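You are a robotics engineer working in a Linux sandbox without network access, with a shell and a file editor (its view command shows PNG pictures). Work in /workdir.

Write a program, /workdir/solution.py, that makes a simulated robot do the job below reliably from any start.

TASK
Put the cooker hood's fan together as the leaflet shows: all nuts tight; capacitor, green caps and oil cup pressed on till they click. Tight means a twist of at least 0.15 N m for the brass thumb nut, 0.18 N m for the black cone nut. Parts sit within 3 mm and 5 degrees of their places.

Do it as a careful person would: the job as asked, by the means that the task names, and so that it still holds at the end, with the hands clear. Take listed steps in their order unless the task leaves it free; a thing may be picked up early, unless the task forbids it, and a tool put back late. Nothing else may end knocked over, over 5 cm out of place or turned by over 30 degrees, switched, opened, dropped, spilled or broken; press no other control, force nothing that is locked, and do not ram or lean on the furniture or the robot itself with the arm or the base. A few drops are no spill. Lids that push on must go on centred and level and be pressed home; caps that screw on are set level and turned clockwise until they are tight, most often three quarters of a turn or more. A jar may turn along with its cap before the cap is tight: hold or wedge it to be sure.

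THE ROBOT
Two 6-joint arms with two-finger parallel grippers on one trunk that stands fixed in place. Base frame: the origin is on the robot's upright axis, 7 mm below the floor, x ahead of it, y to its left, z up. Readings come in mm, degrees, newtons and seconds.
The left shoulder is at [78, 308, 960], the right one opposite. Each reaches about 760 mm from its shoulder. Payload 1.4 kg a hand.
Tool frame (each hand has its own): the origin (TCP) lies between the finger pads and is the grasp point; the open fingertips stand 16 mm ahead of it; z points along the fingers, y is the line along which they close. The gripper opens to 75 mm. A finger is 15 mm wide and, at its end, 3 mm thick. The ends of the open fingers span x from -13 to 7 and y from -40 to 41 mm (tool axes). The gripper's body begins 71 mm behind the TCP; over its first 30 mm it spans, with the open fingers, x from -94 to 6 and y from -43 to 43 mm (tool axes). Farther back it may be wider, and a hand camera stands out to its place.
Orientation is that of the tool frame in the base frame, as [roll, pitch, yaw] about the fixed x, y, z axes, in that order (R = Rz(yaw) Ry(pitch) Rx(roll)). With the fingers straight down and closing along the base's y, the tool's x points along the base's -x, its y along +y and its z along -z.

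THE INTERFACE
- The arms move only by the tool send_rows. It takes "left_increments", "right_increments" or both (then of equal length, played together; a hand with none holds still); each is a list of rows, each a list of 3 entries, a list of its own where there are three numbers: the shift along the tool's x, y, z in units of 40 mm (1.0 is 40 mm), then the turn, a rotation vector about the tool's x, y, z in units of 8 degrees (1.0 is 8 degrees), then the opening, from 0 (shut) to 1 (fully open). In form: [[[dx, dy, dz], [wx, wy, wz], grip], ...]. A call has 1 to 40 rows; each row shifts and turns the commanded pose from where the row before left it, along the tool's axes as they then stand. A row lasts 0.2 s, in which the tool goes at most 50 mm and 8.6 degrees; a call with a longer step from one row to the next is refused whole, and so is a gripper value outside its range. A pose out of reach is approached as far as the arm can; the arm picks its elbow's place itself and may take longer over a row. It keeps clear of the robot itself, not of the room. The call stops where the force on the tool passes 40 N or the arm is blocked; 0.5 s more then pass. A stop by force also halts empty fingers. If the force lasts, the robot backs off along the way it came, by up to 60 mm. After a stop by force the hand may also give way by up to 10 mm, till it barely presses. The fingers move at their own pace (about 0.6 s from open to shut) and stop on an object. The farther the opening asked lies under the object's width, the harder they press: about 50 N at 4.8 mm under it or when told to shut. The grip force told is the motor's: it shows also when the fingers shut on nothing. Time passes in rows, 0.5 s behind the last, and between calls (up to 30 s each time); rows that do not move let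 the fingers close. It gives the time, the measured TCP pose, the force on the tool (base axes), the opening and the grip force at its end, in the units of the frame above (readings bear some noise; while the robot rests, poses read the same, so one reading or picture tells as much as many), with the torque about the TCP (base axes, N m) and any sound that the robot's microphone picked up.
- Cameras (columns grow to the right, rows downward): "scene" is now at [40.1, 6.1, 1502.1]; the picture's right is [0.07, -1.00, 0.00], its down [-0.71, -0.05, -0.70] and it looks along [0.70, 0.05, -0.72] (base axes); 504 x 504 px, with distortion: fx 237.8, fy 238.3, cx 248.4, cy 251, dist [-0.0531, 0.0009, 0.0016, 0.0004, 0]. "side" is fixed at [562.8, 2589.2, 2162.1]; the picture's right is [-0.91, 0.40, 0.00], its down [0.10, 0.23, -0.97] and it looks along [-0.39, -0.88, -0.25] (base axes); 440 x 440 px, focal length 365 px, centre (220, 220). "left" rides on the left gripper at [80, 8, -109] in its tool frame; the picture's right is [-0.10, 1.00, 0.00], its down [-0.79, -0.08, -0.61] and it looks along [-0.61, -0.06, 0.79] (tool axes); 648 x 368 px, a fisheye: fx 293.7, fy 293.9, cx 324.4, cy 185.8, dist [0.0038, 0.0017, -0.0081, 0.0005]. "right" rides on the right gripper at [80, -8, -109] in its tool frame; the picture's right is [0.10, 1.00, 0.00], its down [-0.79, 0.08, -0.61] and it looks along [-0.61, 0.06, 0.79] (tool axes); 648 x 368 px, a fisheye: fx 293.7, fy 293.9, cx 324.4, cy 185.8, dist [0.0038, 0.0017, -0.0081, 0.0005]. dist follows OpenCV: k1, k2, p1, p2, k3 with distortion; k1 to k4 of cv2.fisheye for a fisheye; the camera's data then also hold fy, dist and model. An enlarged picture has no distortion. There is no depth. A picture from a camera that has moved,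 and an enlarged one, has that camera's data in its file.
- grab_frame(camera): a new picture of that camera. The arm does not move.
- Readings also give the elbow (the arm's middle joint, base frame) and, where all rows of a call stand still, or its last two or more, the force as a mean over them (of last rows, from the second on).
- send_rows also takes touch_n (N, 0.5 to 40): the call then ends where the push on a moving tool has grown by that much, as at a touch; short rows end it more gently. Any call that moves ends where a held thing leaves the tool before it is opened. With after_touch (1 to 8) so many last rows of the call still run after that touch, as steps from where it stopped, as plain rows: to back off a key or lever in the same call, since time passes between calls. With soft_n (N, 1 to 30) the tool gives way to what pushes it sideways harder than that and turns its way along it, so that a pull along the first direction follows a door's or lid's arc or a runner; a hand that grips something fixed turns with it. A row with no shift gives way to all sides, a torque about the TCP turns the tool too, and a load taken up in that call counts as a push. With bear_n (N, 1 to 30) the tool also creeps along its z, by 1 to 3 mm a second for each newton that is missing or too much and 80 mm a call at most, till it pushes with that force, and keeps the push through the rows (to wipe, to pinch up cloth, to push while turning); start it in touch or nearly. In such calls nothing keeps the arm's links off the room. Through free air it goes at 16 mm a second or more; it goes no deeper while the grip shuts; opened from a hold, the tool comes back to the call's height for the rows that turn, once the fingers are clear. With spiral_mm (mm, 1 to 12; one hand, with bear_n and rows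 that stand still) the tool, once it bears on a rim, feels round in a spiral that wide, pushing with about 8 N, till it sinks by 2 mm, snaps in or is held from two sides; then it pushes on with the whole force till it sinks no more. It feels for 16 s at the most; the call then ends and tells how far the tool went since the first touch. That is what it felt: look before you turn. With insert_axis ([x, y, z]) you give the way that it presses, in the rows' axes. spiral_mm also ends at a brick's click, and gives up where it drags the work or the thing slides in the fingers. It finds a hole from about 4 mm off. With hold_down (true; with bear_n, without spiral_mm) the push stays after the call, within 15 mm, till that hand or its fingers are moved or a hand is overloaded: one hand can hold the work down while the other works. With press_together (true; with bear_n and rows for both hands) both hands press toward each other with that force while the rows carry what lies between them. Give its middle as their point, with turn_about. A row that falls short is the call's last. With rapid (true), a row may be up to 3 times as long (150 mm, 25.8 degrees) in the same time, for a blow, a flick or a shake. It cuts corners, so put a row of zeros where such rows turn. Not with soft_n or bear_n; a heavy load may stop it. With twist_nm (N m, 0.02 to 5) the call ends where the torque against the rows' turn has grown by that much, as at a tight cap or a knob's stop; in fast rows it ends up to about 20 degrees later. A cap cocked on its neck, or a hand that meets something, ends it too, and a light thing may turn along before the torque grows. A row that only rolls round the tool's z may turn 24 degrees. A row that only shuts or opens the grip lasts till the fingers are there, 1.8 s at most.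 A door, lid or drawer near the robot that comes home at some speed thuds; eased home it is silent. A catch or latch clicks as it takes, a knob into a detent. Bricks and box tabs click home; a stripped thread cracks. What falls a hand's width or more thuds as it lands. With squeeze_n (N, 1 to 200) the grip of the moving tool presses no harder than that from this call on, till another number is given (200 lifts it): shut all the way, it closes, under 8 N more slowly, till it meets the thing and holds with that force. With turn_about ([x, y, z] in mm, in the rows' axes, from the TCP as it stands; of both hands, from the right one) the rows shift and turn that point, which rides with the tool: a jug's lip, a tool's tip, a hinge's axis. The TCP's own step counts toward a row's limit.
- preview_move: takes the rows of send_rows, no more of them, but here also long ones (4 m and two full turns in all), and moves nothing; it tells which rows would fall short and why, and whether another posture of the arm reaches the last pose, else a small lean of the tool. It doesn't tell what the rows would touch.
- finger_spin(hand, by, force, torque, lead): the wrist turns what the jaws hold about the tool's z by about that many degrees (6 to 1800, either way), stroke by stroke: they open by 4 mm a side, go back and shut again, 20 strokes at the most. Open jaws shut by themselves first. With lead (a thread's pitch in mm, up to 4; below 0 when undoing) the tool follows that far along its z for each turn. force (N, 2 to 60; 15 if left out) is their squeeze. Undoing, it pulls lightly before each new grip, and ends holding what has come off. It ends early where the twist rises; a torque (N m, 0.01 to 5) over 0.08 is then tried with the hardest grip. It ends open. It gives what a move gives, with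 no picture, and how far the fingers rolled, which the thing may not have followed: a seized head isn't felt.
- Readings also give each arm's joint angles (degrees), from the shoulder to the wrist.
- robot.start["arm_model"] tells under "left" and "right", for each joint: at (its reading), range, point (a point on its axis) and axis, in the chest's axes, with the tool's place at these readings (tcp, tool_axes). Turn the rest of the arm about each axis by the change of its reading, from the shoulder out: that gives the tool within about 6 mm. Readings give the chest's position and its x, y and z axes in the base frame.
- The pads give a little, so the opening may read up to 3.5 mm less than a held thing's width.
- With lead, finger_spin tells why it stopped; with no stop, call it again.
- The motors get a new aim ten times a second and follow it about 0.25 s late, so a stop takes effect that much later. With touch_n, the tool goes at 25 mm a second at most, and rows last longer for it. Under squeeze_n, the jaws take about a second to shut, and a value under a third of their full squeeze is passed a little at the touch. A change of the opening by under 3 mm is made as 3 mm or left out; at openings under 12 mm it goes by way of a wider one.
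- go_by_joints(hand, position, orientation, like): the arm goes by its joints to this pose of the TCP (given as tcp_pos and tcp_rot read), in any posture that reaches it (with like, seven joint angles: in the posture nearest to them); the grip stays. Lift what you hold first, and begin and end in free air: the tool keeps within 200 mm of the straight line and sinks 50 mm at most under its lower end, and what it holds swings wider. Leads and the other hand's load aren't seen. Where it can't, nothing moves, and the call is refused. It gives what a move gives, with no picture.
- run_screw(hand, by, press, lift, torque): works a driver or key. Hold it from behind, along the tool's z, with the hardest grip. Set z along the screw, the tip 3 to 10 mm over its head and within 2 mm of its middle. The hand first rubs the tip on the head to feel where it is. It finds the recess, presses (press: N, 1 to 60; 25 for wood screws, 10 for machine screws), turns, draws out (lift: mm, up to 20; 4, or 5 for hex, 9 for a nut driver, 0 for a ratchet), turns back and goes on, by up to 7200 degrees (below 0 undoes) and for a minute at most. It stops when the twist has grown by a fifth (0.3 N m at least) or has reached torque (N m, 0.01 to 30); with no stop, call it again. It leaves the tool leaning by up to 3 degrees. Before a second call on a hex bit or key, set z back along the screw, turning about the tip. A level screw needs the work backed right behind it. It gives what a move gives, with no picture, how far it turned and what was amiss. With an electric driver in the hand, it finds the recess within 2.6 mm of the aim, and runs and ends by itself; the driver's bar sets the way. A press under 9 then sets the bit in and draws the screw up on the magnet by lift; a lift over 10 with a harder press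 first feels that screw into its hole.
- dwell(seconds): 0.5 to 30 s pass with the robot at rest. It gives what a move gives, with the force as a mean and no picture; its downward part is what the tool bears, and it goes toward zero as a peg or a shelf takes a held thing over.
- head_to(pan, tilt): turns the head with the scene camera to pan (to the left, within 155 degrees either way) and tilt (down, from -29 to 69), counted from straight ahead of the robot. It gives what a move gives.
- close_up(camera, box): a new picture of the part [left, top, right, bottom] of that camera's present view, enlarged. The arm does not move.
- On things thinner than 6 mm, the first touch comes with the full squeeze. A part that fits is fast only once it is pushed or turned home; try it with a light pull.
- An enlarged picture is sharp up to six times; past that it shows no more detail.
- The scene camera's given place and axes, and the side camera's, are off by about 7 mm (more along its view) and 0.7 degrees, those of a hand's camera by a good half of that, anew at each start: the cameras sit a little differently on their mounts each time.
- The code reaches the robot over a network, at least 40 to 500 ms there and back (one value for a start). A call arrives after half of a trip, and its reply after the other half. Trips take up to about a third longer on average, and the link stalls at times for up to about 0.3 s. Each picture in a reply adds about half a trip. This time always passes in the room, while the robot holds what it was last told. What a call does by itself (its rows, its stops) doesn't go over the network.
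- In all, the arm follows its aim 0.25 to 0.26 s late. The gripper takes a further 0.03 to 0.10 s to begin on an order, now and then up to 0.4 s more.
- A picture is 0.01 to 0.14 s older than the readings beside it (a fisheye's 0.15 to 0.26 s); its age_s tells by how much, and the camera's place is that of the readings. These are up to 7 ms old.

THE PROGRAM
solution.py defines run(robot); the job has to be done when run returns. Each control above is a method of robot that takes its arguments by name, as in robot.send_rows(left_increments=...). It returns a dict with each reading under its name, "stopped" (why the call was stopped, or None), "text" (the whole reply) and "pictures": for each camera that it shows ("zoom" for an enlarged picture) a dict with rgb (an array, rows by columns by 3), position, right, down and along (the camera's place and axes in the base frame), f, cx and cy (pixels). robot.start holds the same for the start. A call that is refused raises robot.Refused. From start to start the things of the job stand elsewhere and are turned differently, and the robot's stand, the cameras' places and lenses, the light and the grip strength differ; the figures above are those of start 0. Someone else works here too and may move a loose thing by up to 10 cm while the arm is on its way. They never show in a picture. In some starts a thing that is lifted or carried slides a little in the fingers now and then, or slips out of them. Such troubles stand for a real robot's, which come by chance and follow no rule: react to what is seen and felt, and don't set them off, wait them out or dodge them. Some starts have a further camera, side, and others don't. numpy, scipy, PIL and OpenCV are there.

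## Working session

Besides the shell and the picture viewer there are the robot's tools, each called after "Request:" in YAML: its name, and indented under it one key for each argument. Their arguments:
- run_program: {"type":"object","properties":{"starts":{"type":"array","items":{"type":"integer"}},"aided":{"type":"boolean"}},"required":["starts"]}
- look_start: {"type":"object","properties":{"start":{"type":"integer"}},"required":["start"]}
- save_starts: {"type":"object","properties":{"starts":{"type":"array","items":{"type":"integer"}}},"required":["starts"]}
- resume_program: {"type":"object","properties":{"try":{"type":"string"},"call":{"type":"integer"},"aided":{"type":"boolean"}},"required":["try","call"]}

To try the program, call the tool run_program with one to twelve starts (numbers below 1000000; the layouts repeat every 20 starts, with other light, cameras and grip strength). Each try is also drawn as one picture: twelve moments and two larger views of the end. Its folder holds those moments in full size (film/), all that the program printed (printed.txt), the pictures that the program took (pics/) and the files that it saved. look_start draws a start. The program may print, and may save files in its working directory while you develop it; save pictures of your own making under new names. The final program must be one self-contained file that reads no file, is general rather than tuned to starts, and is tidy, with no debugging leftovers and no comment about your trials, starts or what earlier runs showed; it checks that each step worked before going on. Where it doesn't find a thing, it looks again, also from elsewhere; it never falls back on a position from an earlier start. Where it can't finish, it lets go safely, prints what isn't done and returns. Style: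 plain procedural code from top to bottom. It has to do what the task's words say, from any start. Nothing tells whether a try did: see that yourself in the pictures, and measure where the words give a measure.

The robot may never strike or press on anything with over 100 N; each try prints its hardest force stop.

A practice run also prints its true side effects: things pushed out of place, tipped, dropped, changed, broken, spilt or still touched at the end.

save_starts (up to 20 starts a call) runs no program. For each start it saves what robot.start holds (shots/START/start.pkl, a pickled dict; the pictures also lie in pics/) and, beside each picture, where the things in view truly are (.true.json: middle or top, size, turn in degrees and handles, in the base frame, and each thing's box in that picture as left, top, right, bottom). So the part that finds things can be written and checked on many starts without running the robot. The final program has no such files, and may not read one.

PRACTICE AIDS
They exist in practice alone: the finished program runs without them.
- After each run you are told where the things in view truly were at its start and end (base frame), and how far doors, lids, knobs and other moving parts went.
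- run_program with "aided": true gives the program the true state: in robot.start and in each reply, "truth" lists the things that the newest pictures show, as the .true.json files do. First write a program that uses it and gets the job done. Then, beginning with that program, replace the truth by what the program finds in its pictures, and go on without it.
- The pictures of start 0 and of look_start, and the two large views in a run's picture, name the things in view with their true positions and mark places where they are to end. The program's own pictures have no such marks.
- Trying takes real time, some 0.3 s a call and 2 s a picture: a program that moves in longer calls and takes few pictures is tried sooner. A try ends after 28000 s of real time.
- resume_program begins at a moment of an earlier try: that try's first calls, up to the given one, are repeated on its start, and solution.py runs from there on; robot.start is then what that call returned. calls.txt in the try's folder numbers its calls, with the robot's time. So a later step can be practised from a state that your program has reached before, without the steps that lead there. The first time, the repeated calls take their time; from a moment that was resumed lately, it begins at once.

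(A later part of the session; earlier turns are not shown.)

```bash
cd /workdir; cat src/m8_handle.py
```

```text
# ------------------------------------------------------ picking and setting down

# For each kind: the width that is gripped, the height of the pads on the part,
# the least height of the fingertips, and the squeeze in newtons.
GRIPS = {'capacitor': (18, 20, 14, 200), 'rubber mount': (20, 6, 2, 12), 'motor': (52, 18, 9, 200),
         'thumb nut': (22, 12.5, 4, 200), 'spacer': (18, 6, 2, 30), 'impeller': (24, 11, 6.6, 200),
         'cone nut': (27.5, 8, 2, 200), 'housing': (3, 116, 111.6, 200), 'green cap': (16, 9, 2.5, 30),
         'grease guard': (36, 35, 31.1, 200), 'oil cup': (46, 13, 4, 30)}
COLLAR_RADIUS = 51.5
AZIMUTHS = range(0, 360, 15)
UPRIGHT_TILTS = (12, 18, 6, 24, 0, 30, 36, 42, 48, 54, -12, -24, -36)


def is_endwise(kind, grasp):
    """A grasp is its azimuth, its tilt and a side: of the housing's collar, or of another part's two ends."""
    return kind != 'housing' and grasp[2] != 0


def facing(kind, grasp):
    return rot_z(grasp[0]) @ rot_x(90 * grasp[2] * is_endwise(kind, grasp))


def grasp_pose(kind, grasp):
    """The tool's pose in the part's frame."""
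    _, tilt, side = grasp
    _, height, floor, _ = GRIPS[kind]
    axes = facing(kind, grasp) @ rot_y(-tilt) @ FINGERS_DOWN
    if is_endwise(kind, grasp):
        return pose(axes, SHAPES[kind]['centre'] - axes @ PAD)
    tips = 6 * abs(axes[2, 2]) + 6.3 * abs(axes[2, 0])
    if abs(tilt) < 70:
        height = max(height, floor + tips)
    elif abs(tilt) > 110:
        height = min(height, SHAPES[kind]['height'] - 2 - tips)
    return pose(axes, height * UP + side * COLLAR_RADIUS * axes[:, 1] - axes @ PAD)


def grip_width(kind, grasp):
    if is_endwise(kind, grasp):
        return SHAPES[kind]['height']
    return 32 if kind == 'capacitor' and grasp[0] % 180 else GRIPS[kind][0]


def open_width(kind, grasp):
    return grip_width(kind, grasp) + (20 if kind == 'housing' else 12)


def posture_cost(hand, tools, width, points, least=3.5):
    """How awkward these poses of the tool are, or None where one is out of reach or touches something."""
    joints = list(itertools.takewhile(lambda q: q is not None, (joints_for(hand, tool, 1) for tool in tools)))
    if len(joints) < len(tools):
        return None
    if min(clearance(hand, tool, width, points) for tool in tools) < least:
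        return None
    gap = min(gap_to_hand(apply(invert(tool), points), width + 4) for tool in tools)
    return 1.5 * max(0, 10 - min(map(room_in_joints, joints))) + 2 * max(0, 8 - gap) + 0.04 * abs(joints[0][5])


def levelled(part):
    """A round part's frame, spun about its axis so that its y is level."""
    frame = part['pose']
    if part['kind'] in YAW_PERIOD or abs(frame[2, 2]) > 0.997:
        return frame
    return frame @ pose(rot_z(heading(frame[2])))


def picking_pose(kind, frame, grasp):
    """The tool's pose on a loose part, raised or shifted by what the fingertips need; None if that is too much."""
    tool = frame @ grasp_pose(kind, grasp)
    tips = np.vstack([finger_corners(width, side)[:12] for side in (1, -1)
                      for width in (grip_width(kind, grasp), open_width(kind, grasp))])
    by_curved_sides = kind != 'capacitor' and abs(frame[2, 2]) < 0.7 and not is_endwise(kind, grasp)
    top = apply(frame, SHAPES[kind]['skin'])[:, 2].max()
    highest = min(apply(tool, PAD)[2] + (-1 if by_curved_sides else 4.5), top - 4)
    for height in np.arange(0, max(highest - apply(tool, tips)[:, 2].min(), 0.1), 0.5):
        for aside in (0, 1, -1):
            moved = shifted(tool, height * UP + aside * min(3 * height, 3.5) * np.cross(tool[:3, 1], UP))
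            if gap_to_ground(apply(moved, tips)) > 3.6 - WORLD['slack']:
                return moved
    return None


def pick_cost(hand, kind, frame, grasp, points):
    nominal = frame @ grasp_pose(kind, grasp)
    if abs(nominal[2, 1]) > 0.45 or joints_for(hand, nominal) is None:
        return None
    if is_endwise(kind, grasp) and frame[2, :3] @ facing(kind, grasp)[:, 0] > -0.8:
        return None
    tool = picking_pose(kind, frame, grasp)
    failures = sum(length(difference(nominal, failed)) < 25 for failed in ARM[hand]['failed grasps'])
    if tool is None or failures > 1:
        return None
    tools = [shifted(tool, height * UP) for height in (0, 12, 28)]
    least = (2.3 if kind in BIG_KINDS else 3.5) - WORLD['slack']
    cost = posture_cost(hand, tools, open_width(kind, grasp), points, least)
    return cost and (cost + 2 * length((tool - nominal)[:3, 3]) + 0.3 * abs(angle_between(tool[:3, 0], UP) - 102)
                     + 15 * abs(tool[2, 1]) + 10 * is_endwise(kind, grasp) + 25 * failures)


def grasps_of(kind, tilts):
    azimuths = range(0, 360, 90) if kind == 'capacitor' else AZIMUTHS
    sides = (1, -1) if kind == 'housing' else (0,)
    endwise = itertools.product((0, 90, 180, 270), [tilt for tilt in tilts if tilt > 0], (1, -1))
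    return list(itertools.product(azimuths, tilts, sides)) + list(endwise) * (90 in tilts)


def obstacles_round(part, frame, *but):
    """What a hand must keep clear of when it takes a part at frame. Of a big part, that is also the part itself."""
    return obstacles(*but, *[part] * (part['kind'] not in BIG_KINDS), near=frame[:3, 3])


def picks(hand, part, frame, tilts, *but):
    """The grasps with which this hand can take a part that lies at frame, the best first."""
    points = obstacles_round(part, frame, *but)
    costs = [(pick_cost(hand, part['kind'], frame, grasp, points), grasp) for grasp in grasps_of(part['kind'], tilts)]
    return sorted(item for item in costs if item[0] is not None)


def sight_part(hand, part, extra):
    """Refines a loose part's pose from where the hand is now; tells whether it is there."""
    kind = part['kind']
    view, blockers = photograph(hand, middle_of(part), SHAPES[kind]['size'] + 12), blockers_for(hand, part)
    found = fit(view, model_of(kind), part['pose'], part['doubt'] + extra, blockers, widths=(7, 4, 2.5, 1.5, 1))
    note('sight part', view['n'], found['score'], difference(found['pose'], part['pose']))  #DEV
    show(view, 'part %.2f' % found['score'], (model_of(kind), found['pose'], blockers))  #DEV
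    if found['score'] < least_score(kind) - 0.08:
        return False
    if with_neck_tried(view, kind, found, blockers)['support'] > 1.2 * found['support']:
        note('WRONG WAY ROUND')  #DEV
        return False
    part['pose'], part['doubt'] = found['pose'], found['doubt']
    return True


def in_base_axes(tool, doubt):
    axes = np.kron(np.eye(2), tool[:3, :3])
    return axes @ doubt @ axes.T


def sight_load(hand, view):
    """Measures how the part sits in the fingers, where it may have slid or turned."""
    arm = ARM[hand]
    tool, model = tool_now(hand), model_of(arm['part']['kind'])
    expected, blockers = tool @ arm['hold'], blockers_for(hand)[:-1]
    pivot = 0.5 if arm['part']['kind'] in SCREWED else 1.5
    play = in_base_axes(tool, spread(0.6, 0.4, 0.6, 0.6, pivot, 0.6))
    found = fit(view, model, expected, play, blockers, expected)
    if found['score'] < arm['sharpness'] - 0.08:
        doubt = in_base_axes(tool, spread(3, 0.5, 3, 2, 4 * pivot, 2))
        slips = list(itertools.product(np.arange(0, min(0.7 * model[0][0]['height'], 22), 7), (-16, -8, 0, 8, 16)))
        if arm['part']['kind'] not in BIG_KINDS:
            slips += [(0, way * turn) for way in (1, -1) for turn in range(28, 80, 12)]
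        fits = []
        for drop, turn in slips:
            guess = turned_about(shifted(expected, -drop * UP), apply(tool, PAD), rotation_of(turn * tool[:3, 1]))
            other = fit(view, model, guess, doubt, blockers, widths=(9, 6, 4, 2.5, 1.5, 1))
            fits.append((other['support'] * (0.92 if turn else 1), other))
        best = max(fits, key=lambda item: item[0])[1]
        found = best if best['score'] > found['score'] + 0.1 else found
    if arm['part']['kind'] == 'housing':        # its rings fit at any yaw
        frames = [found['pose'] @ pose(rot_z(yaw)) for yaw in (-8, -6, -4, -2, 2, 4, 6, 8)]
        fits = [fit(view, model, frame, play, blockers, frame) for frame in frames]
        best = max(fits, key=lambda other: other['support'])
        if best['support'] > 1.08 * found['support']: note('YAW JUMP', difference(best['pose'], found['pose']))  #DEV
        found = best if best['support'] > 1.08 * found['support'] else found
    note('load', view['n'], found['score'], difference(invert(tool) @ found['pose'], arm['hold']))  #DEV
    arm['hold'], arm['sharpness'] = invert(tool) @ found['pose'], max(found['score'], arm['sharpness'] - 0.04)


def pivot_of(hand):
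    """By how much the held part has tipped in the fingers since they closed."""
    return angle_between(ARM[hand]['hold'][:3, 2], ARM[hand]['first_hold'][:3, 2])


def photograph_load(hand):
    shape, hold = load_of(hand)
    return photograph(hand, apply(tool_now(hand) @ hold, 0.4 * shape['centre']), 1.1 * shape['size'] + 16)


def is_holding(hand):
    """Whether the part is still between the fingers. If not, it is taken to lie below them."""
    arm, part = ARM[hand], ARM[hand]['part']
    if part and abs(arm['width'] - arm['held_width']) > min(3.5, 0.6 * arm['held_width']):
        note('LOST', arm['part']['kind'], arm['width'], arm['held_width'])  #DEV
        let_go(hand, 12)
        lowest = apply(part['pose'], SHAPES[part['kind']]['skin'])[:, 2].min()
        part['pose'] = shifted(part['pose'], (levels_near(middle_of(part), 2)[-1] - lowest) * UP)
    return arm['part'] is not None


def close_on(hand, part, width, squeeze):
    """Shuts the jaws on a part, and tells whether they hold something of this width."""
    arm = ARM[hand]
    set_jaws(hand, 0, squeeze)
    note('closed', part['kind'], arm['width'], width)  #DEV
    if not max(0.6, width - 4.5) < arm['width'] < width + 2.5:
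        set_jaws(hand, width + 12)
        return False
    hold = invert(tool_now(hand)) @ pose_of(part)
    arm.update(part=part, hold=hold, first_hold=hold, held_width=arm['width'], sharpness=0.75)
    return True


def let_go(hand, extra):
    arm = ARM[hand]
    part, arm['part'] = arm['part'], None
    part['pose'], part['doubt'] = tool_now(hand) @ arm['hold'], spread(1, 1, 1, 3, 3, 3)
    set_jaws(hand, arm['held_width'] + extra)


def rise(hand, height, speed=12):
    return glide(hand, shifted(tool_now(hand), height * UP), speed)


def lift(hand, height):
    """Raises the load and tells whether it came along. How far the arm falls short tells a big part's weight."""
    part, goal = ARM[hand]['part'], shifted(tool_now(hand), height * UP)
    wanted = joints_for(hand, goal, -2.5)
    for _ in range(3):
        glide(hand, goal)
        if wanted is None or part['kind'] not in BIG_KINDS:
            break
        sag = sag_per_newton(hand, wanted)
        extra = sag @ (wanted - ARM[hand]['q']) / (sag @ sag)
        part['weight'] = min(max(part.get('weight', 0) + extra, 0), 10)
        note('weight', part['weight'], wanted - ARM[hand]['q'], sag)  #DEV
        if extra < 1.5:
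            break
    return is_holding(hand)


def travel_above(hand, tool, height):
    """Takes the hand to this height over a pose, or to as much of it as the arm reaches."""
    postures = (joints_for(hand, shifted(tool, share * height * UP), -3) for share in (1, 0.7, 0.4))
    return travel(hand, next((q for q in postures if q is not None), None))


def reach_for(hand, part, grip):
    """Lowers the open fingers round a part, guided by eye; tells whether they got there."""
    goal = part['pose'] @ grip
    note('hover', difference(goal, tool_now(hand))[:3] @ goal[:3, 1], ARM[hand]['opening'])  #DEV
    trim(hand, shifted(goal, (tool_now(hand) - goal)[2, 3] * UP), 2.2, 2)
    if not glide(hand, goal, 8):
        return False
    note('arrived', difference(goal, tool_now(hand))[:3] @ goal[:3, :3])  #DEV
    trim(hand, goal, 1)
    if not sight_part(hand, part, spread(1, 1, 0.3, 0.5, 0.5, 0.5)):
        return False
    trim(hand, part['pose'] @ grip, 0.8)
    note('at grasp', difference(part['pose'] @ grip, tool_now(hand)))  #DEV
    return is_near(hand, part['pose'] @ grip, 5)


def roomy_opening(hand, part, tool, least):
    """An opening of the jaws for reaching a part that is wider than the least, where its neighbours leave room."""
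    tools, points = [shifted(tool, height * UP) for height in (0, 12, 28)], obstacles_round(part, part['pose'])
    widths = (width for width in (least + 14, least + 7) if width <= 75)
    return next((width for width in widths if posture_cost(hand, tools, width + 10, points) is not None), least)


def take_hold(hand, part, grasp):
    """Grips a part where it lies; tells whether the hand has it."""
    arm, kind = ARM[hand], part['kind']
    note('PICK', hand, kind, grasp, part['pose'][:3, 3])  #DEV
    tool = picking_pose(kind, part['pose'], grasp)
    if tool is None:
        return False
    arm['opening'] = roomy_opening(hand, part, tool, open_width(kind, grasp))
    if not travel_above(hand, tool, 28):
        arm['failed grasps'].append(tool)
        return False
    grip = invert(part['pose']) @ tool
    if not sight_part(hand, part, spread(2, 2, 1, 1, 1, 1)):
        WORLD['surprise'] = middle_of(part)
        return False
    if reach_for(hand, part, grip) and close_on(hand, part, grip_width(kind, grasp), GRIPS[kind][3]):
        pads = apply(arm['hold'] @ grip, PAD)
        squared = turned_about(arm['hold'], pads, swing((arm['hold'] @ grip)[:3, 1], (0, 1, 0)))
        arm['hold'] = shifted(squared, (0, -pads[1], 0))
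        view = photograph_load(hand)
        sight_load(hand, view)
        show(view, 'held', (model_of(kind), tool_now(hand) @ arm['hold']))  #DEV
        return True
    arm['failed grasps'].append(tool)
    WORLD['surprise'] = middle_of(part)
    rise(hand, 28)
    return False


def pick(hand, part, grasp):
    return take_hold(hand, part, grasp) and lift(hand, 28)


def is_over_plate(point):
    return np.abs(apply(invert(WORLD['plate']['pose']), point)[:2]).max() < PLATE_SLAB[0]


def free_spots(part, hands, central=False):
    """Flat places with room for a part, those that suit these hands first: beside the plate's lane, or in it."""
    big, spare = part['kind'] in BIG_KINDS, 1 - WORLD['slack'] / 3.3
    girth = SHAPES[part['kind']]['girth' if big else 'size']
    foot = min(girth, 81)
    points = obstacles(part)
    needed = np.where(points[:, 2] > WORLD['table'] + 55, girth, foot)
    spots = []
    for depth in np.arange(WORLD['edge'], WORLD['foot'][1], 25):
        for across in np.arange(WORLD['right'] - 125, WORLD['left'], 25):
            spot = apply(WORLD['bench'], (depth, across, 0))
            if (is_over_plate(spot) or abs(across) < 130 + girth) != central or not on_bench(spot, foot + 45 * spare):
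                continue
            room, level = (np.hypot(*(points - spot).T[:2]) - needed).min(), levels_near(spot, foot + 12)[-1]
            if room > 22 * spare and levels_near(spot, (foot + 12) * (0.4 + 0.6 * spare))[0] == level:
                strain = sum(abs(length((spot - shoulder(hand))[:2]) - 370) for hand in hands)
                spots.append((strain - 2 * min(room, 90), (*spot[:2], level)))
    chosen = []
    for _, spot in sorted(spots):
        if len(chosen) < 14 and all(math.dist(spot, other) > 45 for other in chosen):
            chosen.append(np.array(spot))
    return chosen + [part['pose'][:3, 3]] * int(big and not central and tilt_of(part['pose']) < 1.5)


def setting_down(hand, part, grasp, quarters, spots, wanted):
    """Where a part in this grasp can be set down so that wanted holds: the tool's pose, or None.

    quarters is 0 for upright, 1 or -1 for on its side, and 2 or -2 for upside down.
    """
    kind = part['kind']
    tilt = grasp[1]
    exact = tilt - 90 * quarters
    pitches = [pitch for pitch in dict.fromkeys((exact, min(max(exact, -35), 46)))
               if abs(pitch - exact) < (3 if kind in BIG_KINDS else 14) and -46 < pitch < 70]
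    if is_endwise(kind, grasp) and quarters != 1:
        return None
    grip, centre = grasp_pose(kind, grasp), SHAPES[kind]['centre']
    for spot, pitch in itertools.product(spots, pitches):
        points = obstacles(part, near=spot)
        for yaw in heading(spot - shoulder(hand)) + np.array([0, 25, -25, 50, -50, 75, -75, 100, -100]):
            released, resting = [rot_z(yaw) @ rot_y(angle) @ facing(kind, grasp).T
                                 for angle in (tilt - pitch, 90 * quarters)]
            tool = pose(released, spot + resting_height(kind, released) * UP - released @ centre) @ grip
            frame = pose(resting, spot + resting_height(kind, resting) * UP - resting @ centre)
            tools = [shifted(tool, height * UP) for height in (2.5, 30)]
            cost = posture_cost(hand, tools, open_width(kind, grasp), points)
            if cost is not None and cost < 12 and wanted(frame):
                return tool @ invert(grip)
    return None


def room_below(hand, level):
    """How far the hand can sink till its load is at this level, or till it nears the ground itself."""
    arm, tool = ARM[hand], tool_now(hand)
    corners = np.vstack([BODY_CORNERS, finger_corners(arm['width'], 1), finger_corners(arm['width'], -1)])
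    lowest = apply(tool @ arm['hold'], SHAPES[arm['part']['kind']]['skin'])[:, 2].min()
    return min(lowest - level, gap_to_ground(apply(tool, corners)) - 2.5)


def set_down(hand, frame):
    """Sets the held part down at frame and lets go of it, unless something is in the way."""
    arm = ARM[hand]
    note('SET DOWN', hand, frame[:3, 3], tilt_of(frame))  #DEV
    level = apply(frame, SHAPES[arm['part']['kind']]['skin'])[:, 2].min()
    tool, points = frame @ invert(arm['hold']), obstacles(near=frame[:3, 3])
    if pivot_of(hand) > 12 or posture_cost(hand, [shifted(tool, 6 * UP)], arm['width'], points, 1) is None:
        tool = frame @ invert(arm['first_hold'])
    if not (travel_above(hand, tool, 22) and is_holding(hand)):
        return
    sight_load(hand, photograph_load(hand))
    for _ in range(3):
        drop = room_below(hand, level)
        if drop < 4:
            trim(hand, shifted(tool_now(hand), -drop * UP), 0.6, 2)
            break
        rise(hand, 1 - drop, 6)
    note('down', room_below(hand, level))  #DEV
    if room_below(hand, level) < 14:
        let_go(hand, 12)
    else:
        WORLD['surprise'] = frame[:3, 3]
    rise(hand, 30)


def put_aside(hand, grasp):
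    """Empties a hand: its part goes to a free spot, or else back to where it was taken from."""
    for attempt in range(4):
        if not is_holding(hand):
            return
        part = ARM[hand]['part']
        small = part['kind'] not in BIG_KINDS
        if small:
            review()
        spots = free_spots(part, [hand])[3 * attempt:]
        targets = (setting_down(hand, part, grasp, quarters, spots, lambda frame: True)
                   for quarters in (0, small * round(grasp[1] / 90)))
        set_down(hand, next((target for target in targets if target is not None), part['pose']))
    if is_holding(hand):
        raise RuntimeError('there is no room to set the %s down' % ARM[hand]['part']['kind'])


def tilts_near(frame):
    return [tilt for tilt in range(-174, 181, 6) if abs(abs(tilt) - tilt_of(frame)) < 56]


def regrasp(part, placer, wanted, briefly=False):
    """Takes a part and sets it down nearer to upright, or else where it is easier to get at.

    If it is to stay there only briefly, that may be on or near the plate, which both hands reach.
    """
    frame = part['pose'] = levelled(part)
    lying = round(tilt_of(frame) / 90)
    options = {hand: picks(hand, part, frame, tilts_near(frame)) for hand in SIDE}

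    def can_go_on(at):
        tilts = ((12, 24), (48, 54, -48, -42), (144, 138, -138, -132))[round(tilt_of(at) / 90)]
        return any(picks(hand, part, at, tilts) for hand in SIDE)

    aims = [(0, wanted, False)] + [(0, wanted, True)] * briefly
    aims += [(turns, can_go_on, False) for turns in range(lying + 1) if lying]
    aims += [(lying, lambda at: length((at - frame)[:2, 3]) > 40, False)]
    for turns, suits, central in aims:
        for hand in sorted(SIDE, key=lambda hand: options[hand][:1] or [(999,)]):
            spots = free_spots(part, {hand, placer}, central) if options[hand] else []
            best = {grasp[1:]: (cost, grasp) for cost, grasp in reversed(options[hand])}
            for _, grasp in sorted(best.values()):
                target = setting_down(hand, part, grasp, turns if grasp[1] > 0 else -turns, spots, suits)
                if target is not None:
                    if pick(hand, part, grasp):
                        set_down(hand, target)
                        put_aside(hand, grasp)
                    return True
    note('NO REGRASP', part['kind'], {hand: len(options[hand]) for hand in SIDE})  #DEV
    return False


def move_away(part):
    nearer = min(SIDE, key=lambda hand: reach_to(hand, part))
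    return not inspect(part) or regrasp(part, nearer, lambda at: length((at - part['pose'])[:2, 3]) > 90)


def make_room_for(part):
    """Moves a loose neighbour, if possible the one that keeps most grasps off a part."""
    frame = levelled(part)

    def grasps_without(*others):
        return sum(len(picks(hand, part, frame, tilts_near(frame), *others)) for hand in SIDE)

    def distance(other):
        return length(middle_of(other) - middle_of(part)) - SHAPES[other['kind']]['girth']

    others = sorted([other for other in loose() if other is not part and distance(other) < 170], key=distance)
    if grasps_without(*others) > grasps_without():
        any(map(move_away, sorted(others, key=grasps_without, reverse=True)))
```

```bash
cd /workdir; cat src/m9_run.py
```

```text
# ---------------------------------------------------------------------- run

def wake(robot):
    """Sets up the records and takes both arms to their resting place."""
    cv2.setNumThreads(1)
    WORLD.clear()
    WORLD.update(robot=robot, plate={'kind': 'plate'}, parts=[], mats=[], walls=np.zeros((0, 3)),
                 clicked=False, surprise=None, slack=0, random=np.random.default_rng(1))
    for hand in SIDE:
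        ARM[hand] = {'calibration': CALIBRATION_GUESS, 'stiction': np.full((2, 6), 0.5), 'opening': 75,
                     'part': None, 'failed grasps': [], 'camera offsets': []}
    take_readings(robot.start)
    for hand in SIDE:
        reset_command(hand)
        if DEV.get('resume'): continue  #DEV
        swing_to(hand, np.r_[ARM[hand]['q'][0], HOME[1:]])
        swing_to(hand, HOME)
        ARM[hand]['cast'] = colour_cast(take_view(hand, FISHEYE_CENTRE, 184))
        note('cast', ARM[hand]['cast'])  #DEV


def next_loose(kind):
    """A loose part of this kind. If none is known, or if a big part has gone, it is looked for from other sides."""
    for roll in (15, -15, 0, None):
        lacking = [big for big in BIG_KINDS if not loose(big) + fitted(big)] + [kind] * (not loose(kind))
        if not lacking:
            break
        if roll is None:
            raise RuntimeError('the %s was not found' % lacking[0])
        take_stock(survey(roll))
    return min(loose(kind), key=lambda part: (part.get('tries', 0) // 4 - 2 * is_over_plate(middle_of(part)),
                                              middle_of(part)[0]))


def fetch_and_put_on(kind, place):
    """Gets a part of this kind onto its place, standing it upright first if need be."""
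    home = home_of(kind, place)
    for attempt in range(16):
        review()
        part = next_loose(kind)
        part['tries'] = part.get('tries', 0) + 1
        WORLD['slack'] = 0.4 * np.clip(attempt - 4, 0, 7)
        if not inspect(part):
            continue
        level_plate()
        ways = {hand: placings(hand, kind, home) for hand in SIDE}
        ease = {hand: min(ways[hand].values(), default=(999,))[0] for hand in SIDE}
        part['pose'] = levelled(part)
        plan = best_transfer(part, part['pose'], ways)
        note('PLAN', kind, plan, ease, time.process_time())  #DEV
        limit = min(ease.values()) + 45 + 12 * attempt
        if plan is None or plan[0] > limit:
            placer = min(SIDE, key=ease.get)
            if regrasp(part, placer, lambda at: (best_transfer(part, at, ways) or (999,))[0] < limit, plan is None):
                continue
        if plan is None:
            make_room_for(part)
            continue
        _, hand, grasp, yaw = plan
        if pick(hand, part, grasp):
            if put_on(hand, home @ pose(rot_z(yaw))):
                return hand, part, grasp
            put_aside(hand, grasp)
            if search_for_plate(hand):
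                bring_plate()
    raise RuntimeError('the %s could not be put on' % kind)


def refit(hand, part, grasp):
    """Takes hold of a part that does not sit right, to press it again or to put it on anew; returns the hand."""
    only_press = part['kind'] in CLICKING and (WORLD['clicked'] or is_centred(part))
    seat = part.pop('seat')
    part.update(pose=WORLD['plate']['pose'] @ seat, refits=part.get('refits', 0) + 1)
    if only_press:
        ways = [(cost + 20 * (side != hand), side, (azimuth, *key[1:])) for side in SIDE
                for key, (cost, azimuth) in placings(side, part['kind'], part['goal']).items()]
        _, hand, grasp = min(ways, default=(0, hand, grasp))
    if not take_hold(hand, part, grasp):
        part['seat'] = seat
    elif only_press:
        leave_on(hand, part['goal'])
    elif lift(hand, 28):
        put_on(hand, part['goal'])
    put_aside(hand, grasp)
    return hand


def is_on(hand, part):
    """Measures how a part sits. If it does not show, looks for the plate and then for the part from elsewhere."""
    if measure_seat(hand, part):
        return True
    if search_for_plate(hand):
        bring_plate()
    return go_and_look(hand, middle_of(part), 170, part) and measure_seat(hand, part)


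def secure(hand, part, grasp):
    """Checks a part that was put on, and sees to it that it is home and fast; tells whether it is."""
    kind = part['kind']
    for attempt in range(4):
        if 'seat' not in part or not is_on(hand, part):
            break
        if kind in SCREWED:
            if screw_down(part, attempt):
                return True
        elif is_centred(part) and is_down(part) and (WORLD['clicked'] or kind not in CLICKING or attempt > 1):
            return True
        elif attempt < 3:
            hand = refit(hand, part, grasp)
    return False


def clear_for_housing():
    """Moves away the parts that the hands could hardly get at with the housing on the plate."""
    housing = {'kind': 'housing', 'seat': home_of('housing', AXIS)}

    def is_shut_in(part):
        frame = levelled(part)
        WORLD['parts'].append(housing)
        count = sum(len(picks(hand, part, frame, tilts_near(frame), *loose('housing'))) for hand in SIDE)
        WORLD['parts'].pop()
        note('shut in?', part['kind'], count)  #DEV
        return count < 6

    for _ in range(6):
        near = [part for part in loose() if part['kind'] != 'housing'
                and length((middle_of(part) - middle_of(housing))[:2]) < 240]
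        part = next(filter(is_shut_in, near), None)
        if part is None or not move_away(part):
            break


def mount(kind, place):
    """One step of the leaflet."""
    if kind == 'housing':
        clear_for_housing()
    for _ in range(4):
        hand, part, grasp = fetch_and_put_on(kind, place)
        if secure(hand, part, grasp):
            seat = shifted(part['goal'], (part['seat'] - part['goal'])[:3, 3] * (0.8, 0.8, 0))
            part.update(home=True, seat=seat, clicked=WORLD['clicked'])
            return
        note('NOT SECURED', kind)  #DEV
        search_for_plate(hand)
        if 'seat' in part:
            look_again(hand, part)
    raise RuntimeError('the %s does not sit as it should' % kind)


def get_ready():
    """Calibrates the arms, finds the parts and brings the plate within reach."""
    calibrate()
    views = survey(0)
    map_table(views)
    take_stock(views)
    for kind, (count, *_) in LOOKS.items():
        if len(loose(kind)) < count:
            take_stock(survey(15))
            break
    save_state('stock')  #DEV
    bring_plate()
    save_state('plate')  #DEV


def report():
    """Says what was felt and heard at the nuts and the push fits."""
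    twists = ['%.2f' % part['twist'] for kind in SCREWED for part in fitted(kind)]
    silent = [kind for kind in CLICKING for part in fitted(kind) if not part['clicked']]
    print('All parts are on. The thumb nuts and the cone nut took %s N m.' % ', '.join(twists))
    print('Pressed down, but with no click heard: %s.' % ', '.join(silent) if silent else 'All push fits clicked.')


def lower_and_let_go(hand):
    """Sets the held part on whatever is below it."""
    shape, hold = load_of(hand)
    middle, points = apply(tool_now(hand) @ hold, shape['centre']), obstacles()
    below = (np.hypot(*(points - middle).T[:2]) < shape['girth']) & (points[:, 2] < middle[2])
    level = points[below, 2].max(initial=levels_near(middle, 2)[-1])
    rise(hand, -max(room_below(hand, level), 0), 6)
    let_go(hand, 12)
    rise(hand, 30)


def clear_hands():
    """Puts back what the hands still hold, and takes them away from the work."""
    for hand in SIDE:
        if is_holding(hand):
            set_down(hand, ARM[hand]['part']['pose'])
        if is_holding(hand):
            lower_and_let_go(hand)
    if 'table' in WORLD:
        park()


def run(robot):
    to_do = [(kind, place) for kind, (places, _, _) in STEPS.items() for place in places]
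    try:
        wake(robot)
        get_ready()
        while to_do:
            note('==== STEP', 17 - len(to_do), to_do[0][0])  #DEV
            mount(*to_do[0])
            save_state(str(17 - len(to_do)))  #DEV
            to_do.pop(0)
        report()
    except Exception as trouble:
        DEV['step_at'] = DEV['calls'] = 0; note(traceback.format_exc())  #DEV
        print('Stopped: %s. Not done: %s.' % (trouble, ', '.join(kind for kind, _ in to_do)))
    with contextlib.suppress(robot.Refused):
        clear_hands()
```

```bash
cd /workdir; cat src/m7_find.py
```

```text
# ------------------------------------------------------------ finding parts

# For each kind: how many there are, its colour, and the height and radius of its coloured patch.
LOOKS = {'housing': (1, 'slate', 100, 78), 'motor': (1, 'blue', 20, 26), 'impeller': (1, 'grey', 15, 62),
         'grease guard': (1, 'grey', 14, 52), 'oil cup': (1, 'brown', 15, 23), 'capacitor': (1, 'grey', 9, 18),
         'cone nut': (1, 'black', 13, 14), 'spacer': (1, 'white', 8, 9), 'thumb nut': (3, 'brass', 11, 11),
         'rubber mount': (3, 'red', 7, 10), 'green cap': (3, 'green', 9, 8)}
BIG_KINDS = ('housing', 'motor', 'impeller', 'grease guard')
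YAW_PERIOD = {'housing': 360, 'motor': 120, 'capacitor': 180}    # all other parts are round
TUBE_BORES = {'rubber mount': 3.5, 'spacer': 4.4}     # their two ends differ by a countersink alone


def mosaic(views, images, *heights):
    """For each cell of the grid, the mean of these images, which lie over the views. Near views count more."""
    total, weights = 0, 1e-7
    for view, image in zip(views, images):
        eye = view['camera'][:3, 3]
        nearness = 1 / (np.square(GRID[:, :1, 0] - eye[0]) + np.square(GRID[:1, :, 1] - eye[1]) + 200 ** 2)
        total += nearness * np.min([from_above(view, image, height) for height in heights], axis=0)
        weights += nearness * from_above(view, view['free'][::2, ::2], heights[0])
    return total / weights


def share_of(views, colour, height):
    """For each cell of the grid, the share of the views that see this colour there."""
    return mosaic(views, (likeness(view, colour) for view in views), height)


def tint_of_mat(views, colour):
    """For each cell of the grid, how far its tint has gone from that of the wood, 0, to that of a mat, 1."""
    wood = np.array(COLOURS['wood'][0])
    step = (COLOURS[colour][0] - wood) * (1, 1, 0)
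    images = (np.clip((colours(view) - wood) @ step / (step @ step), -1, 3) * view['free'][::2, ::2] for view in views)
    return cv2.GaussianBlur(mosaic(views, images, WORLD['table'] + MAT_HEIGHT, WORLD['table'] + 3), (0, 0), 1)


def border_contrast(image, side):
    """For each square of so many cells a side, by how much the image rises across its border."""
    down, across = [rise * np.exp(-0.5 * rise ** 2) for rise in np.gradient(4 * image)]
    sums = np.cumsum(down, axis=1) + np.cumsum(across, axis=0)
    return (sums[:-side, side:] + sums[side:, :-side] - sums[:-side, :-side] - sums[side:, side:]) / (4 * side)


def find_mat(tints, side):
    """The pose of the mat on one side of the plate. Sunlight changes its colour, but not the step at its border."""
    lattice = np.moveaxis(np.mgrid[-300:300:GRID_STEP, -300:300:GRID_STEP, :1][..., 0], 0, -1)
    finds = []
    for tint, yaw in itertools.product(tints, np.arange(-30, 30, 0.3)):
        frame = pose(rot_z(yaw), WORLD['plate']['pose'][:3, 3]) @ pose(np.eye(3), (0, side * MAT_SIDE, 0))
        cells = np.float32((apply(frame, lattice)[..., 1::-1] - GRID[0, 0, ::-1]) / GRID_STEP)
        contrasts = border_contrast(cv2.remap(tint, cells, None, cv2.INTER_LINEAR), int(MAT_SIDE / GRID_STEP))
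        corner = lattice[np.unravel_index(contrasts.argmax(), contrasts.shape)]
        finds.append((contrasts.max(), frame @ pose(np.eye(3), corner + (MAT_SIDE / 2, MAT_SIDE / 2, 0))))
    contrast, frame = max(finds, key=lambda find: find[0])
    DEV['contrast%d' % side] = contrast  #DEV
    if contrast < 0.12:
        raise RuntimeError('a mat was not found')
    return frame


def span_of(values, least):
    """The range that these coordinates of a filled rectangle cover."""
    edges = np.arange(values.min() - 4, values.max() + 5)
    counts = np.convolve(np.histogram(values, edges)[0], np.ones(3), 'same')
    full = np.flatnonzero(counts > least * np.percentile(counts, 80))
    return edges[full[0]] + 0.5, edges[full[-1]] + 0.5


def map_table(views):
    """Finds the mats, the table's near edge and the foot of the leaflet."""
    table, tints = WORLD['table'], [tint_of_mat(views, colour) for colour in ('yellow', 'orange')]
    mats = [find_mat(tints, side) for side in (1, -1)]
    WORLD['mats'] = [(mat, np.array([MAT_SIDE / 2, MAT_SIDE / 2, MAT_HEIGHT])) for mat in mats]
    bench = pose(rot_z(heading((mats[0] - mats[1])[:3, 3]) - 90), WORLD['plate']['pose'][:3, 3])
    left, right = apply(invert(bench), [mat[:3, 3] for mat in mats])[:, 1] + (MAT_SIDE / 2, -MAT_SIDE / 2)
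    cells = apply(invert(bench), np.dstack([GRID, np.full(GRID.shape[:2], table)]))
    depth, across, _ = cells[share_of(views, 'wood', table) + share_of(views, 'orange', table) > 0.35].T
    edge = span_of(depth[(depth < 0) & (np.abs(across) < 140)], 0.4)[0]
    depth, across, _ = cells[share_of(views, 'grey', table) > 0.35].T
    feet = [np.percentile(np.r_[depth[(depth > 160) & (np.abs(across - y) < 20)], 330], 3) for y in (-80, 0, 80)]
    foot = np.polyfit((-80, 0, 80), feet, 1)
    ends = span_of(np.r_[across[(np.abs(depth - np.polyval(foot, across) - 35) < 20) & (np.abs(across) < 260)], 0], 0.5)
    leaflet = [(np.polyval(foot, y) + 0.2 * z, y, z) for y in np.linspace(*ends, 24) for z in range(0, 280, 15)]
    sides = [(x, y, z) for x in range(-300, 300, 20) for y in (left + 240, right - 270) for z in range(0, 100, 20)]
    WORLD.update(bench=bench, edge=edge, right=right, left=left, foot=foot, leaflet=np.mean(ends),
                 walls=apply(bench, leaflet + sides))
    note('table', heading(bench[:3, 0]), [heading(m[:3, 0]) for m in mats], left, right, DEV['contrast1'], DEV['contrast-1'], edge, foot, np.array(ends))  #DEV


def on_bench(point, inset):
    """Whether a point lies in the working area, by this much."""
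    depth, across, _ = apply(invert(WORLD['bench']), point)
    far = np.polyval(WORLD['foot'], across) + (-22 if abs(across - WORLD['leaflet']) < 260 else 70)
    return (WORLD['edge'] + inset < depth < far - inset
            and WORLD['right'] - 170 + inset < across < WORLD['left'] + 170 - inset)


def levels_near(point, radius):
    """The heights of the table, the mats or the plate within a radius of a point."""
    points = point + radius * np.vstack([circle(2, 1), np.zeros(3)])
    heights = np.zeros(len(points))
    for frame, corner in slabs():
        heights[(np.abs(apply(invert(frame), points)) < corner)[:, :2].all(axis=1)] = corner[2]
    return WORLD['table'] + np.unique(heights)


def resting_turns(kind, leaning):
    """The ways in which a part may stand or lie, and also lean if it is at a mat's edge."""
    if kind in BIG_KINDS:
        yaws = [rot_z(yaw) for yaw in range(0, YAW_PERIOD.get(kind, 1), 6)]
        return yaws + [rot_z(yaw) @ rot_x(tilt) @ rot_z(-yaw)
                       for tilt, step in ((6, 45), (11, 20)) for yaw in range(0, 360, step) if leaning]
    if kind == 'capacitor':
        tilts = [(0, 0), (90, 0)] + [(72, 0), (108, 0), (90, 18), (90, -18)] * leaning
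        return [rot_z(yaw) @ rot_y(pitch) @ rot_x(roll) for yaw in range(0, 180, 10) for roll, pitch in tilts]
    rings = [(0, 360), (90, 22.5), (180, 360)] + [(14, 60), (28, 45), (152, 45), (166, 60)] * leaning
    return [rot_z(yaw) @ rot_x(tilt) for tilt, step in rings for yaw in np.arange(0, 360, step)
            if tilt < 90 or kind not in TUBE_BORES or tilt + yaw / 180 < 91]


def resting_height(kind, turn):
    """How high a part's middle is over what it rests on."""
    return -((SHAPES[kind]['skin'] - SHAPES[kind]['centre']) @ turn[2]).min()


def has_its_colour(view, kind, frame, blockers):
    """Whether enough of a part would show at this pose, and the picture has its colour there."""
    shape = SHAPES[kind]
    points = apply(frame, 0.2 * shape['centre'] + 0.8 * shape['skin'])
    shown = ~is_hidden(view, points, blockers)
    columns, rows = (project(view, points[shown]) // 2).astype(int).T
    return shown.mean() > 0.3 and likeness(view, LOOKS[kind][1])[rows, columns].mean() > 0.04


def with_neck_tried(view, kind, found, blockers):
    """A lying thumb nut's head fits either way round, so this tries its neck on the other side too."""
    if kind != 'thumb nut' or abs(found['pose'][2, 2]) > 0.7:
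        return found
    frame = found['pose'] @ turned_about(np.eye(4), 12.5 * UP, rot_x(180))
    other = fit(view, model_of(kind), frame, spread(1.5, 1.5, 1, 3, 3, 8), blockers, frame, (7, 4, 2.5, 1.5, 1))
    return max(found, other, key=lambda item: item['support'])


def locate(view, kind, middle, sway, blockers):
    """Finds how a part lies whose middle is within some sway mm of this point."""
    model, centre, eye = model_of(kind), SHAPES[kind]['centre'], view['camera'][:3, 3]
    size = SHAPES[kind]['size'] * view['focal'] / length(middle - eye)
    widths = [width for width in (7, 5, 3.5, 2.5, 1.7, 1.2, 1) if width < max(2, size / 12)]
    levels = levels_near(middle, SHAPES[kind]['size'] + sway)
    tilt_play = 4 if kind in BIG_KINDS else 12
    cases = [(level, False, spread(sway, sway, 1, 0.6, 0.6, 12)) for level in levels]
    cases.append((levels[0], True, spread(sway, sway, 3, tilt_play, tilt_play, 12)))
    fits = []
    for level, leaning, doubt in cases:
        guesses = []
        for turn in resting_turns(kind, leaning):
            point = eye + (middle - eye) * (level + resting_height(kind, turn) - eye[2]) / (middle - eye)[2]
            guesses.append(align(view, model, pose(turn, point - turn @ centre), doubt, blockers))
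        for guess, _ in sorted(guesses, key=lambda guess: -guess[1])[:4]:
            found = fit(view, model, guess, doubt, blockers, guess, widths)
            beneath = levels_near(apply(found['pose'], centre), SHAPES[kind]['girth'] + 3 if leaning else 2)
            likely = len(beneath) > 1 if leaning else level in beneath
            fits.append((found['support'] * (0.92 if leaning else 1) * (1 if likely else 0.7), found))
    found = with_neck_tried(view, kind, max(fits, key=lambda item: item[0])[1], blockers)
    others = []
    if kind == 'housing':       # one lug may have been taken for another
        frames = [found['pose'] @ pose(rot_z(a - b)) for a, b in itertools.permutations(POST_ANGLES, 2)]
        others = [fit(view, model, frame, found['doubt'] + spread(1, 1, 1, 0.5, 0.5, 3), blockers, frame, widths)
                  for frame in frames + [found['pose']]]
    elif kind in BIG_KINDS and found['score'] < 0.66:       # or one ring for another
        turns = [rot_z(yaw) @ rot_x(tilt) @ rot_z(-yaw) for tilt in (4, 9) for yaw in range(0, 360, 45)]
        others = [fit(view, model, turned_about(found['pose'], apply(found['pose'], centre), turn),
                      spread(3, 3, 3, 4, 4, 4), blockers, widths=widths) for turn in turns]
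    elif kind in ('oil cup', 'green cap', *TUBE_BORES):      # or one end for the other
        away = unit((middle - eye) * (1, 1, 0))
        frames = [shifted(found['pose'] @ turned_about(np.eye(4), centre, rot_x(flip)), step * away)
                  for flip in (0, 180) for step in (-3, -1.5, 0, 1.5, 3)]
        others = [fit(view, model, frame, spread(2, 2, 1.5, 0.3, 0.3, 1), blockers, frame, widths) for frame in frames]
    return max([found] + others, key=lambda other: other['support'])


def clear_views(views, point, radius, blockers):
    """The views that show a ball in space best, the nearest first."""
    ball = point + radius * np.vstack([np.eye(3), -np.eye(3)[:2], np.zeros(3)])
    return sorted([view for view in views if is_free(view, project(view, ball)).sum() > 2],
                  key=lambda view: length(point - view['camera'][:3, 3]) + 150 * is_hidden(view, ball, blockers).sum())


def is_on_motor_arm(point, part):
    return (part['kind'] == 'motor'
            and np.hypot(*(apply(pose_of(part), SHAPES['motor']['skin']) - point).T[:2]).min() < 9.5)


def is_taken(point):
    """Whether a known part lies there."""
    if point[2] > WORLD['table'] + 60 and levels_near(point, 2)[-1] > WORLD['table'] + 60:
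        return not 16 < length((point - middle_of(WORLD['plate']))[:2]) < 56
    return any(length((point - middle_of(part))[:2]) < LOOKS[part['kind']][3] + 4 or is_on_motor_arm(point, part)
               for part in things(WORLD['plate']))


def candidates(views, kind):
    """Places where a patch of this kind's colour and size shows, the clearest first."""
    _, colour, height, radius = LOOKS[kind]
    kernels = [disc(round(radius * scale / GRID_STEP)) for scale in (1, 1.8)]
    least = 0.025 if kind == 'oil cup' else 0.07        # the ground shows through the cup
    places = []
    for level in WORLD['table'] + np.array([6] + [IMPELLER_SLAB[2]] * (kind == 'cone nut') * len(fitted('impeller'))):
        share = share_of(views, colour, level + height).astype(np.float32)
        inner, outer = [cv2.filter2D(share, -1, kernel / kernel.sum()) for kernel in kernels]
        evidence = inner - (1.2 if colour == 'grey' else 1) * outer
        peaks = evidence >= np.maximum(cv2.dilate(evidence, np.ones((radius + 1,) * 2, np.uint8)), least)
        for strength, cell in zip(evidence[peaks], GRID[peaks]):
            point = np.r_[cell, level + height]
            if on_bench(point, 0) and abs(levels_near(point, 2)[-1] - level) < 10 and not is_taken(point):
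                places.append((strength, point))
    return sorted(places, key=lambda place: -place[0])


def examine(views, kind, point):
    """Fits a part at a candidate's place in the best view, and scores it in the next ones too."""
    blockers = [(SHAPES[thing['kind']], pose_of(thing)) for thing in things() if thing['kind'] in BIG_KINDS]
    views = clear_views(views, point, LOOKS[kind][3], blockers)[:3]
    if not views:
        return None, 0.0
    middle = np.r_[point[:2], WORLD['table'] + 8 + SHAPES[kind]['centre'][2]] if kind in BIG_KINDS else point
    sway = 3 + LOOKS[kind][3] / 6
    found = locate(views[0], kind, middle, sway, blockers)
    if kind in BIG_KINDS and found['score'] < 0.6:
        middle = apply(locate(views[0], kind, middle, 2.2 * sway, blockers)['pose'], SHAPES[kind]['centre'])
        found = max(found, locate(views[0], kind, middle, sway / 2, blockers), key=lambda other: other['support'])
    scores = [found['score']]
    coloured = has_its_colour(views[0], kind, found['pose'], blockers)
    for view in views[1:]:
        found = fit(view, model_of(kind), found['pose'], found['doubt'] + spread(1.5, 1.5, 1.5, 1, 1, 1), blockers,
                    widths=(2.5, 1.5, 1))
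        scores.append(found['score'])
    for view in views:
        view.pop('gradients', None)
    DEV['examined'] = views[-1], scores  #DEV
    return {'kind': kind, 'pose': found['pose']}, coloured * np.mean(scores)


def least_score(kind):
    """The share of a part's edges that must show for it to count as seen."""
    return {'thumb nut': 0.41, 'cone nut': 0.45, 'spacer': 0.62}.get(kind, 0.5) - 0.04 * min(WORLD['slack'], 1.5)


def find_parts(views, kind):
    """Adds the parts of a kind that are not yet known and that these views show."""
    missing = LOOKS[kind][0] - sum(part['kind'] == kind for part in WORLD['parts'])
    if not missing:
        return
    finds = []
    for rank, (strength, point) in enumerate(candidates(views, kind)[:missing + 7]):
        if rank > missing + 1 and sum(worth > 0.95 for worth, _ in finds) >= missing:
            break
        part, score = examine(views, kind, point)
        note('candidate', kind, point.round(), strength, score, part and tilt_of(part['pose']))  #DEV
        if score > least_score(kind) - 0.05 and score + strength > 0.6:
            finds.append((score + strength, part))
    for _, part in sorted(finds, key=lambda find: -find[0]):
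        if missing and not is_taken(part['pose'][:3, 3]):
            WORLD['parts'].append(part)
            missing -= 1


def survey(roll):
    """Pictures of the table from high above, with the wrists rolled sideways by this much."""
    plate, views = WORLD['plate']['pose'][:3, 3], []
    for hand in ('right', 'left'):
        if not park():
            raise RuntimeError('an arm has no clear way back')
        aside = (400, plate[1] + SIDE[hand] * 500, 0)
        ends = [-SIDE[hand] * heading(point - shoulder(hand)) for point in (plate, aside)]
        for reach, count in (((-25, 112, 82), 3), ((10, 75, 82), 4), ((38, 44, 82), 4)):
            for slew in np.linspace(*ends, count):
                swing_to(hand, [slew + 0.8 * roll, *reach, 90 + roll, 0])
                views.append(take_view(hand, (FISHEYE_CENTRE[0], 0), 150))
            ends.reverse()
    return views


def take_stock(views):
    for kind in LOOKS:
        find_parts(views, kind)


def go_and_look(hand, point, distance, *but, face=UP):
    """Brings the hand's camera to a clear view of a point, from about this far and not edge-on to a face."""
    points, blockers = obstacles(), blockers_for(hand, *but)

    def cost(q):
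        line = apply(tool_at(hand, q), CAMERA_MOUNT[hand][:3, 3]) - point
        return (length(line) + 300 * hidden_share(hand, tool_at(hand, q), point, 12, blockers)
                + 150 * (abs(unit(line) @ face) < 0.32) + 2 * abs(angle_between(line, UP) - 38) + 0.3 * abs(q[5]))

    options = [q for q in viewpoints(hand, point, distance, distance + 170, 40)
               if clearance(hand, tool_at(hand, q), 75, points) > 24]
    return any(travel(hand, q) for q in sorted(options, key=cost)[:3])


def read_label(view, frame):
    """Turns a capacitor's frame so that its top is the end that the print lies nearer to, if the print shows."""
    slant = unit(apply(invert(frame), view['camera'][:3, 3]) - SHAPES['capacitor']['centre'])[1]
    if abs(slant) < 0.22:
        return frame
    x, z = np.meshgrid(*[np.arange(-14.5, 14.6, 0.25)] * 2)
    pixels = project(view, apply(frame, np.dstack([x, np.full(x.shape, 9 * np.sign(slant)), z + 17])))
    image = cv2.remap(view['rgb'].mean(axis=2), pixels.astype(np.float32), None, cv2.INTER_LINEAR)
    ink = cv2.morphologyEx(cv2.GaussianBlur(image, (0, 0), 1.5), cv2.MORPH_TOPHAT, disc(9))
    ink = ink >= 0.5 * np.percentile(ink, 97)
    offset = np.array([x[ink].mean(), z[ink].mean()])
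    note('label', offset, ink.mean())  #DEV
    quarter = round(math.degrees(math.atan2(*offset)) / 90)
    return frame @ turned_about(np.eye(4), SHAPES['capacitor']['centre'], rot_y(90 * quarter))


def read_ends(view, part, frame):
    """Turns a tube's frame so that its foot is the countersunk end, going by this look and the earlier ones."""
    centre = SHAPES[part['kind']]['centre']
    evidence = part.get('evidence', 0.01) * frame[:3, 2] @ part['pose'][:3, 2]
    slant = unit(apply(invert(frame), view['camera'][:3, 3]) - centre)[2]
    radii = TUBE_BORES[part['kind']] + np.array([[0.55], [1.8], [2.55]])
    pixels = project(view, apply(frame, circle(10, 1)[:, None] * radii + (1 + np.sign(slant)) * centre))
    pixels = pixels[is_free(view, pixels).all(axis=1)].astype(np.float32)
    if len(pixels) > 30 and abs(slant) > 0.18:
        image = np.log(cv2.GaussianBlur(view['rgb'].mean(axis=2), (0, 0), 1.2) + 8)
        inner, outer = np.abs(np.diff(cv2.remap(image, pixels, None, cv2.INTER_LINEAR))).mean(axis=0)
        evidence -= np.sign(slant) * (inner - outer - 0.12)
        note('ends', inner, outer, slant, evidence); DEV['ends'] = inner, outer, slant  #DEV
    part['evidence'] = abs(evidence)
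    return frame if evidence >= 0 else frame @ turned_about(np.eye(4), centre, rot_x(180))


def inspect(part):
    """Takes a close look at how a loose part lies, and tells whether it is still there."""
    kind, middle = part['kind'], middle_of(part)
    size = SHAPES[kind]['size']
    hands = sorted(SIDE, key=lambda hand: reach_to(hand, part))
    face = part['pose'][:3, 1] if kind == 'capacitor' else UP
    hand = next((hand for hand in hands if go_and_look(hand, middle, 150 + 1.5 * size, part, face=face)), hands[0])
    view, blockers = photograph(hand, middle, 1.1 * size + 22), blockers_for(hand, part)
    found = locate(view, kind, middle, 5, blockers)
    if kind == 'capacitor':
        frame, doubt = read_label(view, found['pose']), found['doubt'] + spread(1, 1, 0.5, 1, 1, 1)
        found = fit(view, model_of(kind), frame, doubt, blockers, frame, (7, 4, 2, 1))
    note('inspect', kind, hand, view['n'], found['score'], tilt_of(found['pose']), middle_of({'kind': kind, 'pose': found['pose']}) - middle)  #DEV
    show(view, 'inspect %.2f' % found['score'], (model_of(kind), found['pose'], blockers))  #DEV
    if found['score'] > least_score(kind) and has_its_colour(view, kind, found['pose'], blockers):
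        part['pose'] = read_ends(view, part, found['pose']) if kind in TUBE_BORES else found['pose']
        part['doubt'] = found['doubt']
        return True
    WORLD['surprise'] = middle
    look_again(hand, part)
    return False


def look_again(hand, part):
    """Forgets where a part was, and looks for it round that place."""
    kind, middle = part['kind'], middle_of(part)
    size, views = SHAPES[kind]['size'], []
    WORLD['parts'] = [other for other in WORLD['parts'] if other is not part]
    known = len(loose(kind))
    for offsets in ([(0, -50), (0, 0), (0, 50)], [(-80, 50), (-80, -50), (80, -50), (80, 50)]):
        for offset in offsets:
            point = np.r_[middle[:2] + offset, WORLD['table']]
            go_and_look(hand, point, 320 + size / 2)
            views.append(photograph(hand, point, 180 + size))
        take_stock(views)
        if len(loose(kind)) > known:
            break


def review():
    """After a hand has met or seen something unexpected, checks that the big parts near it are where they were."""
    point = WORLD['surprise']
    for kind in BIG_KINDS:
        for part in loose(kind):
            if point is not None and length((middle_of(part) - point)[:2]) < SHAPES[kind]['girth'] + 200:
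                inspect(part)
    WORLD['surprise'] = None
```

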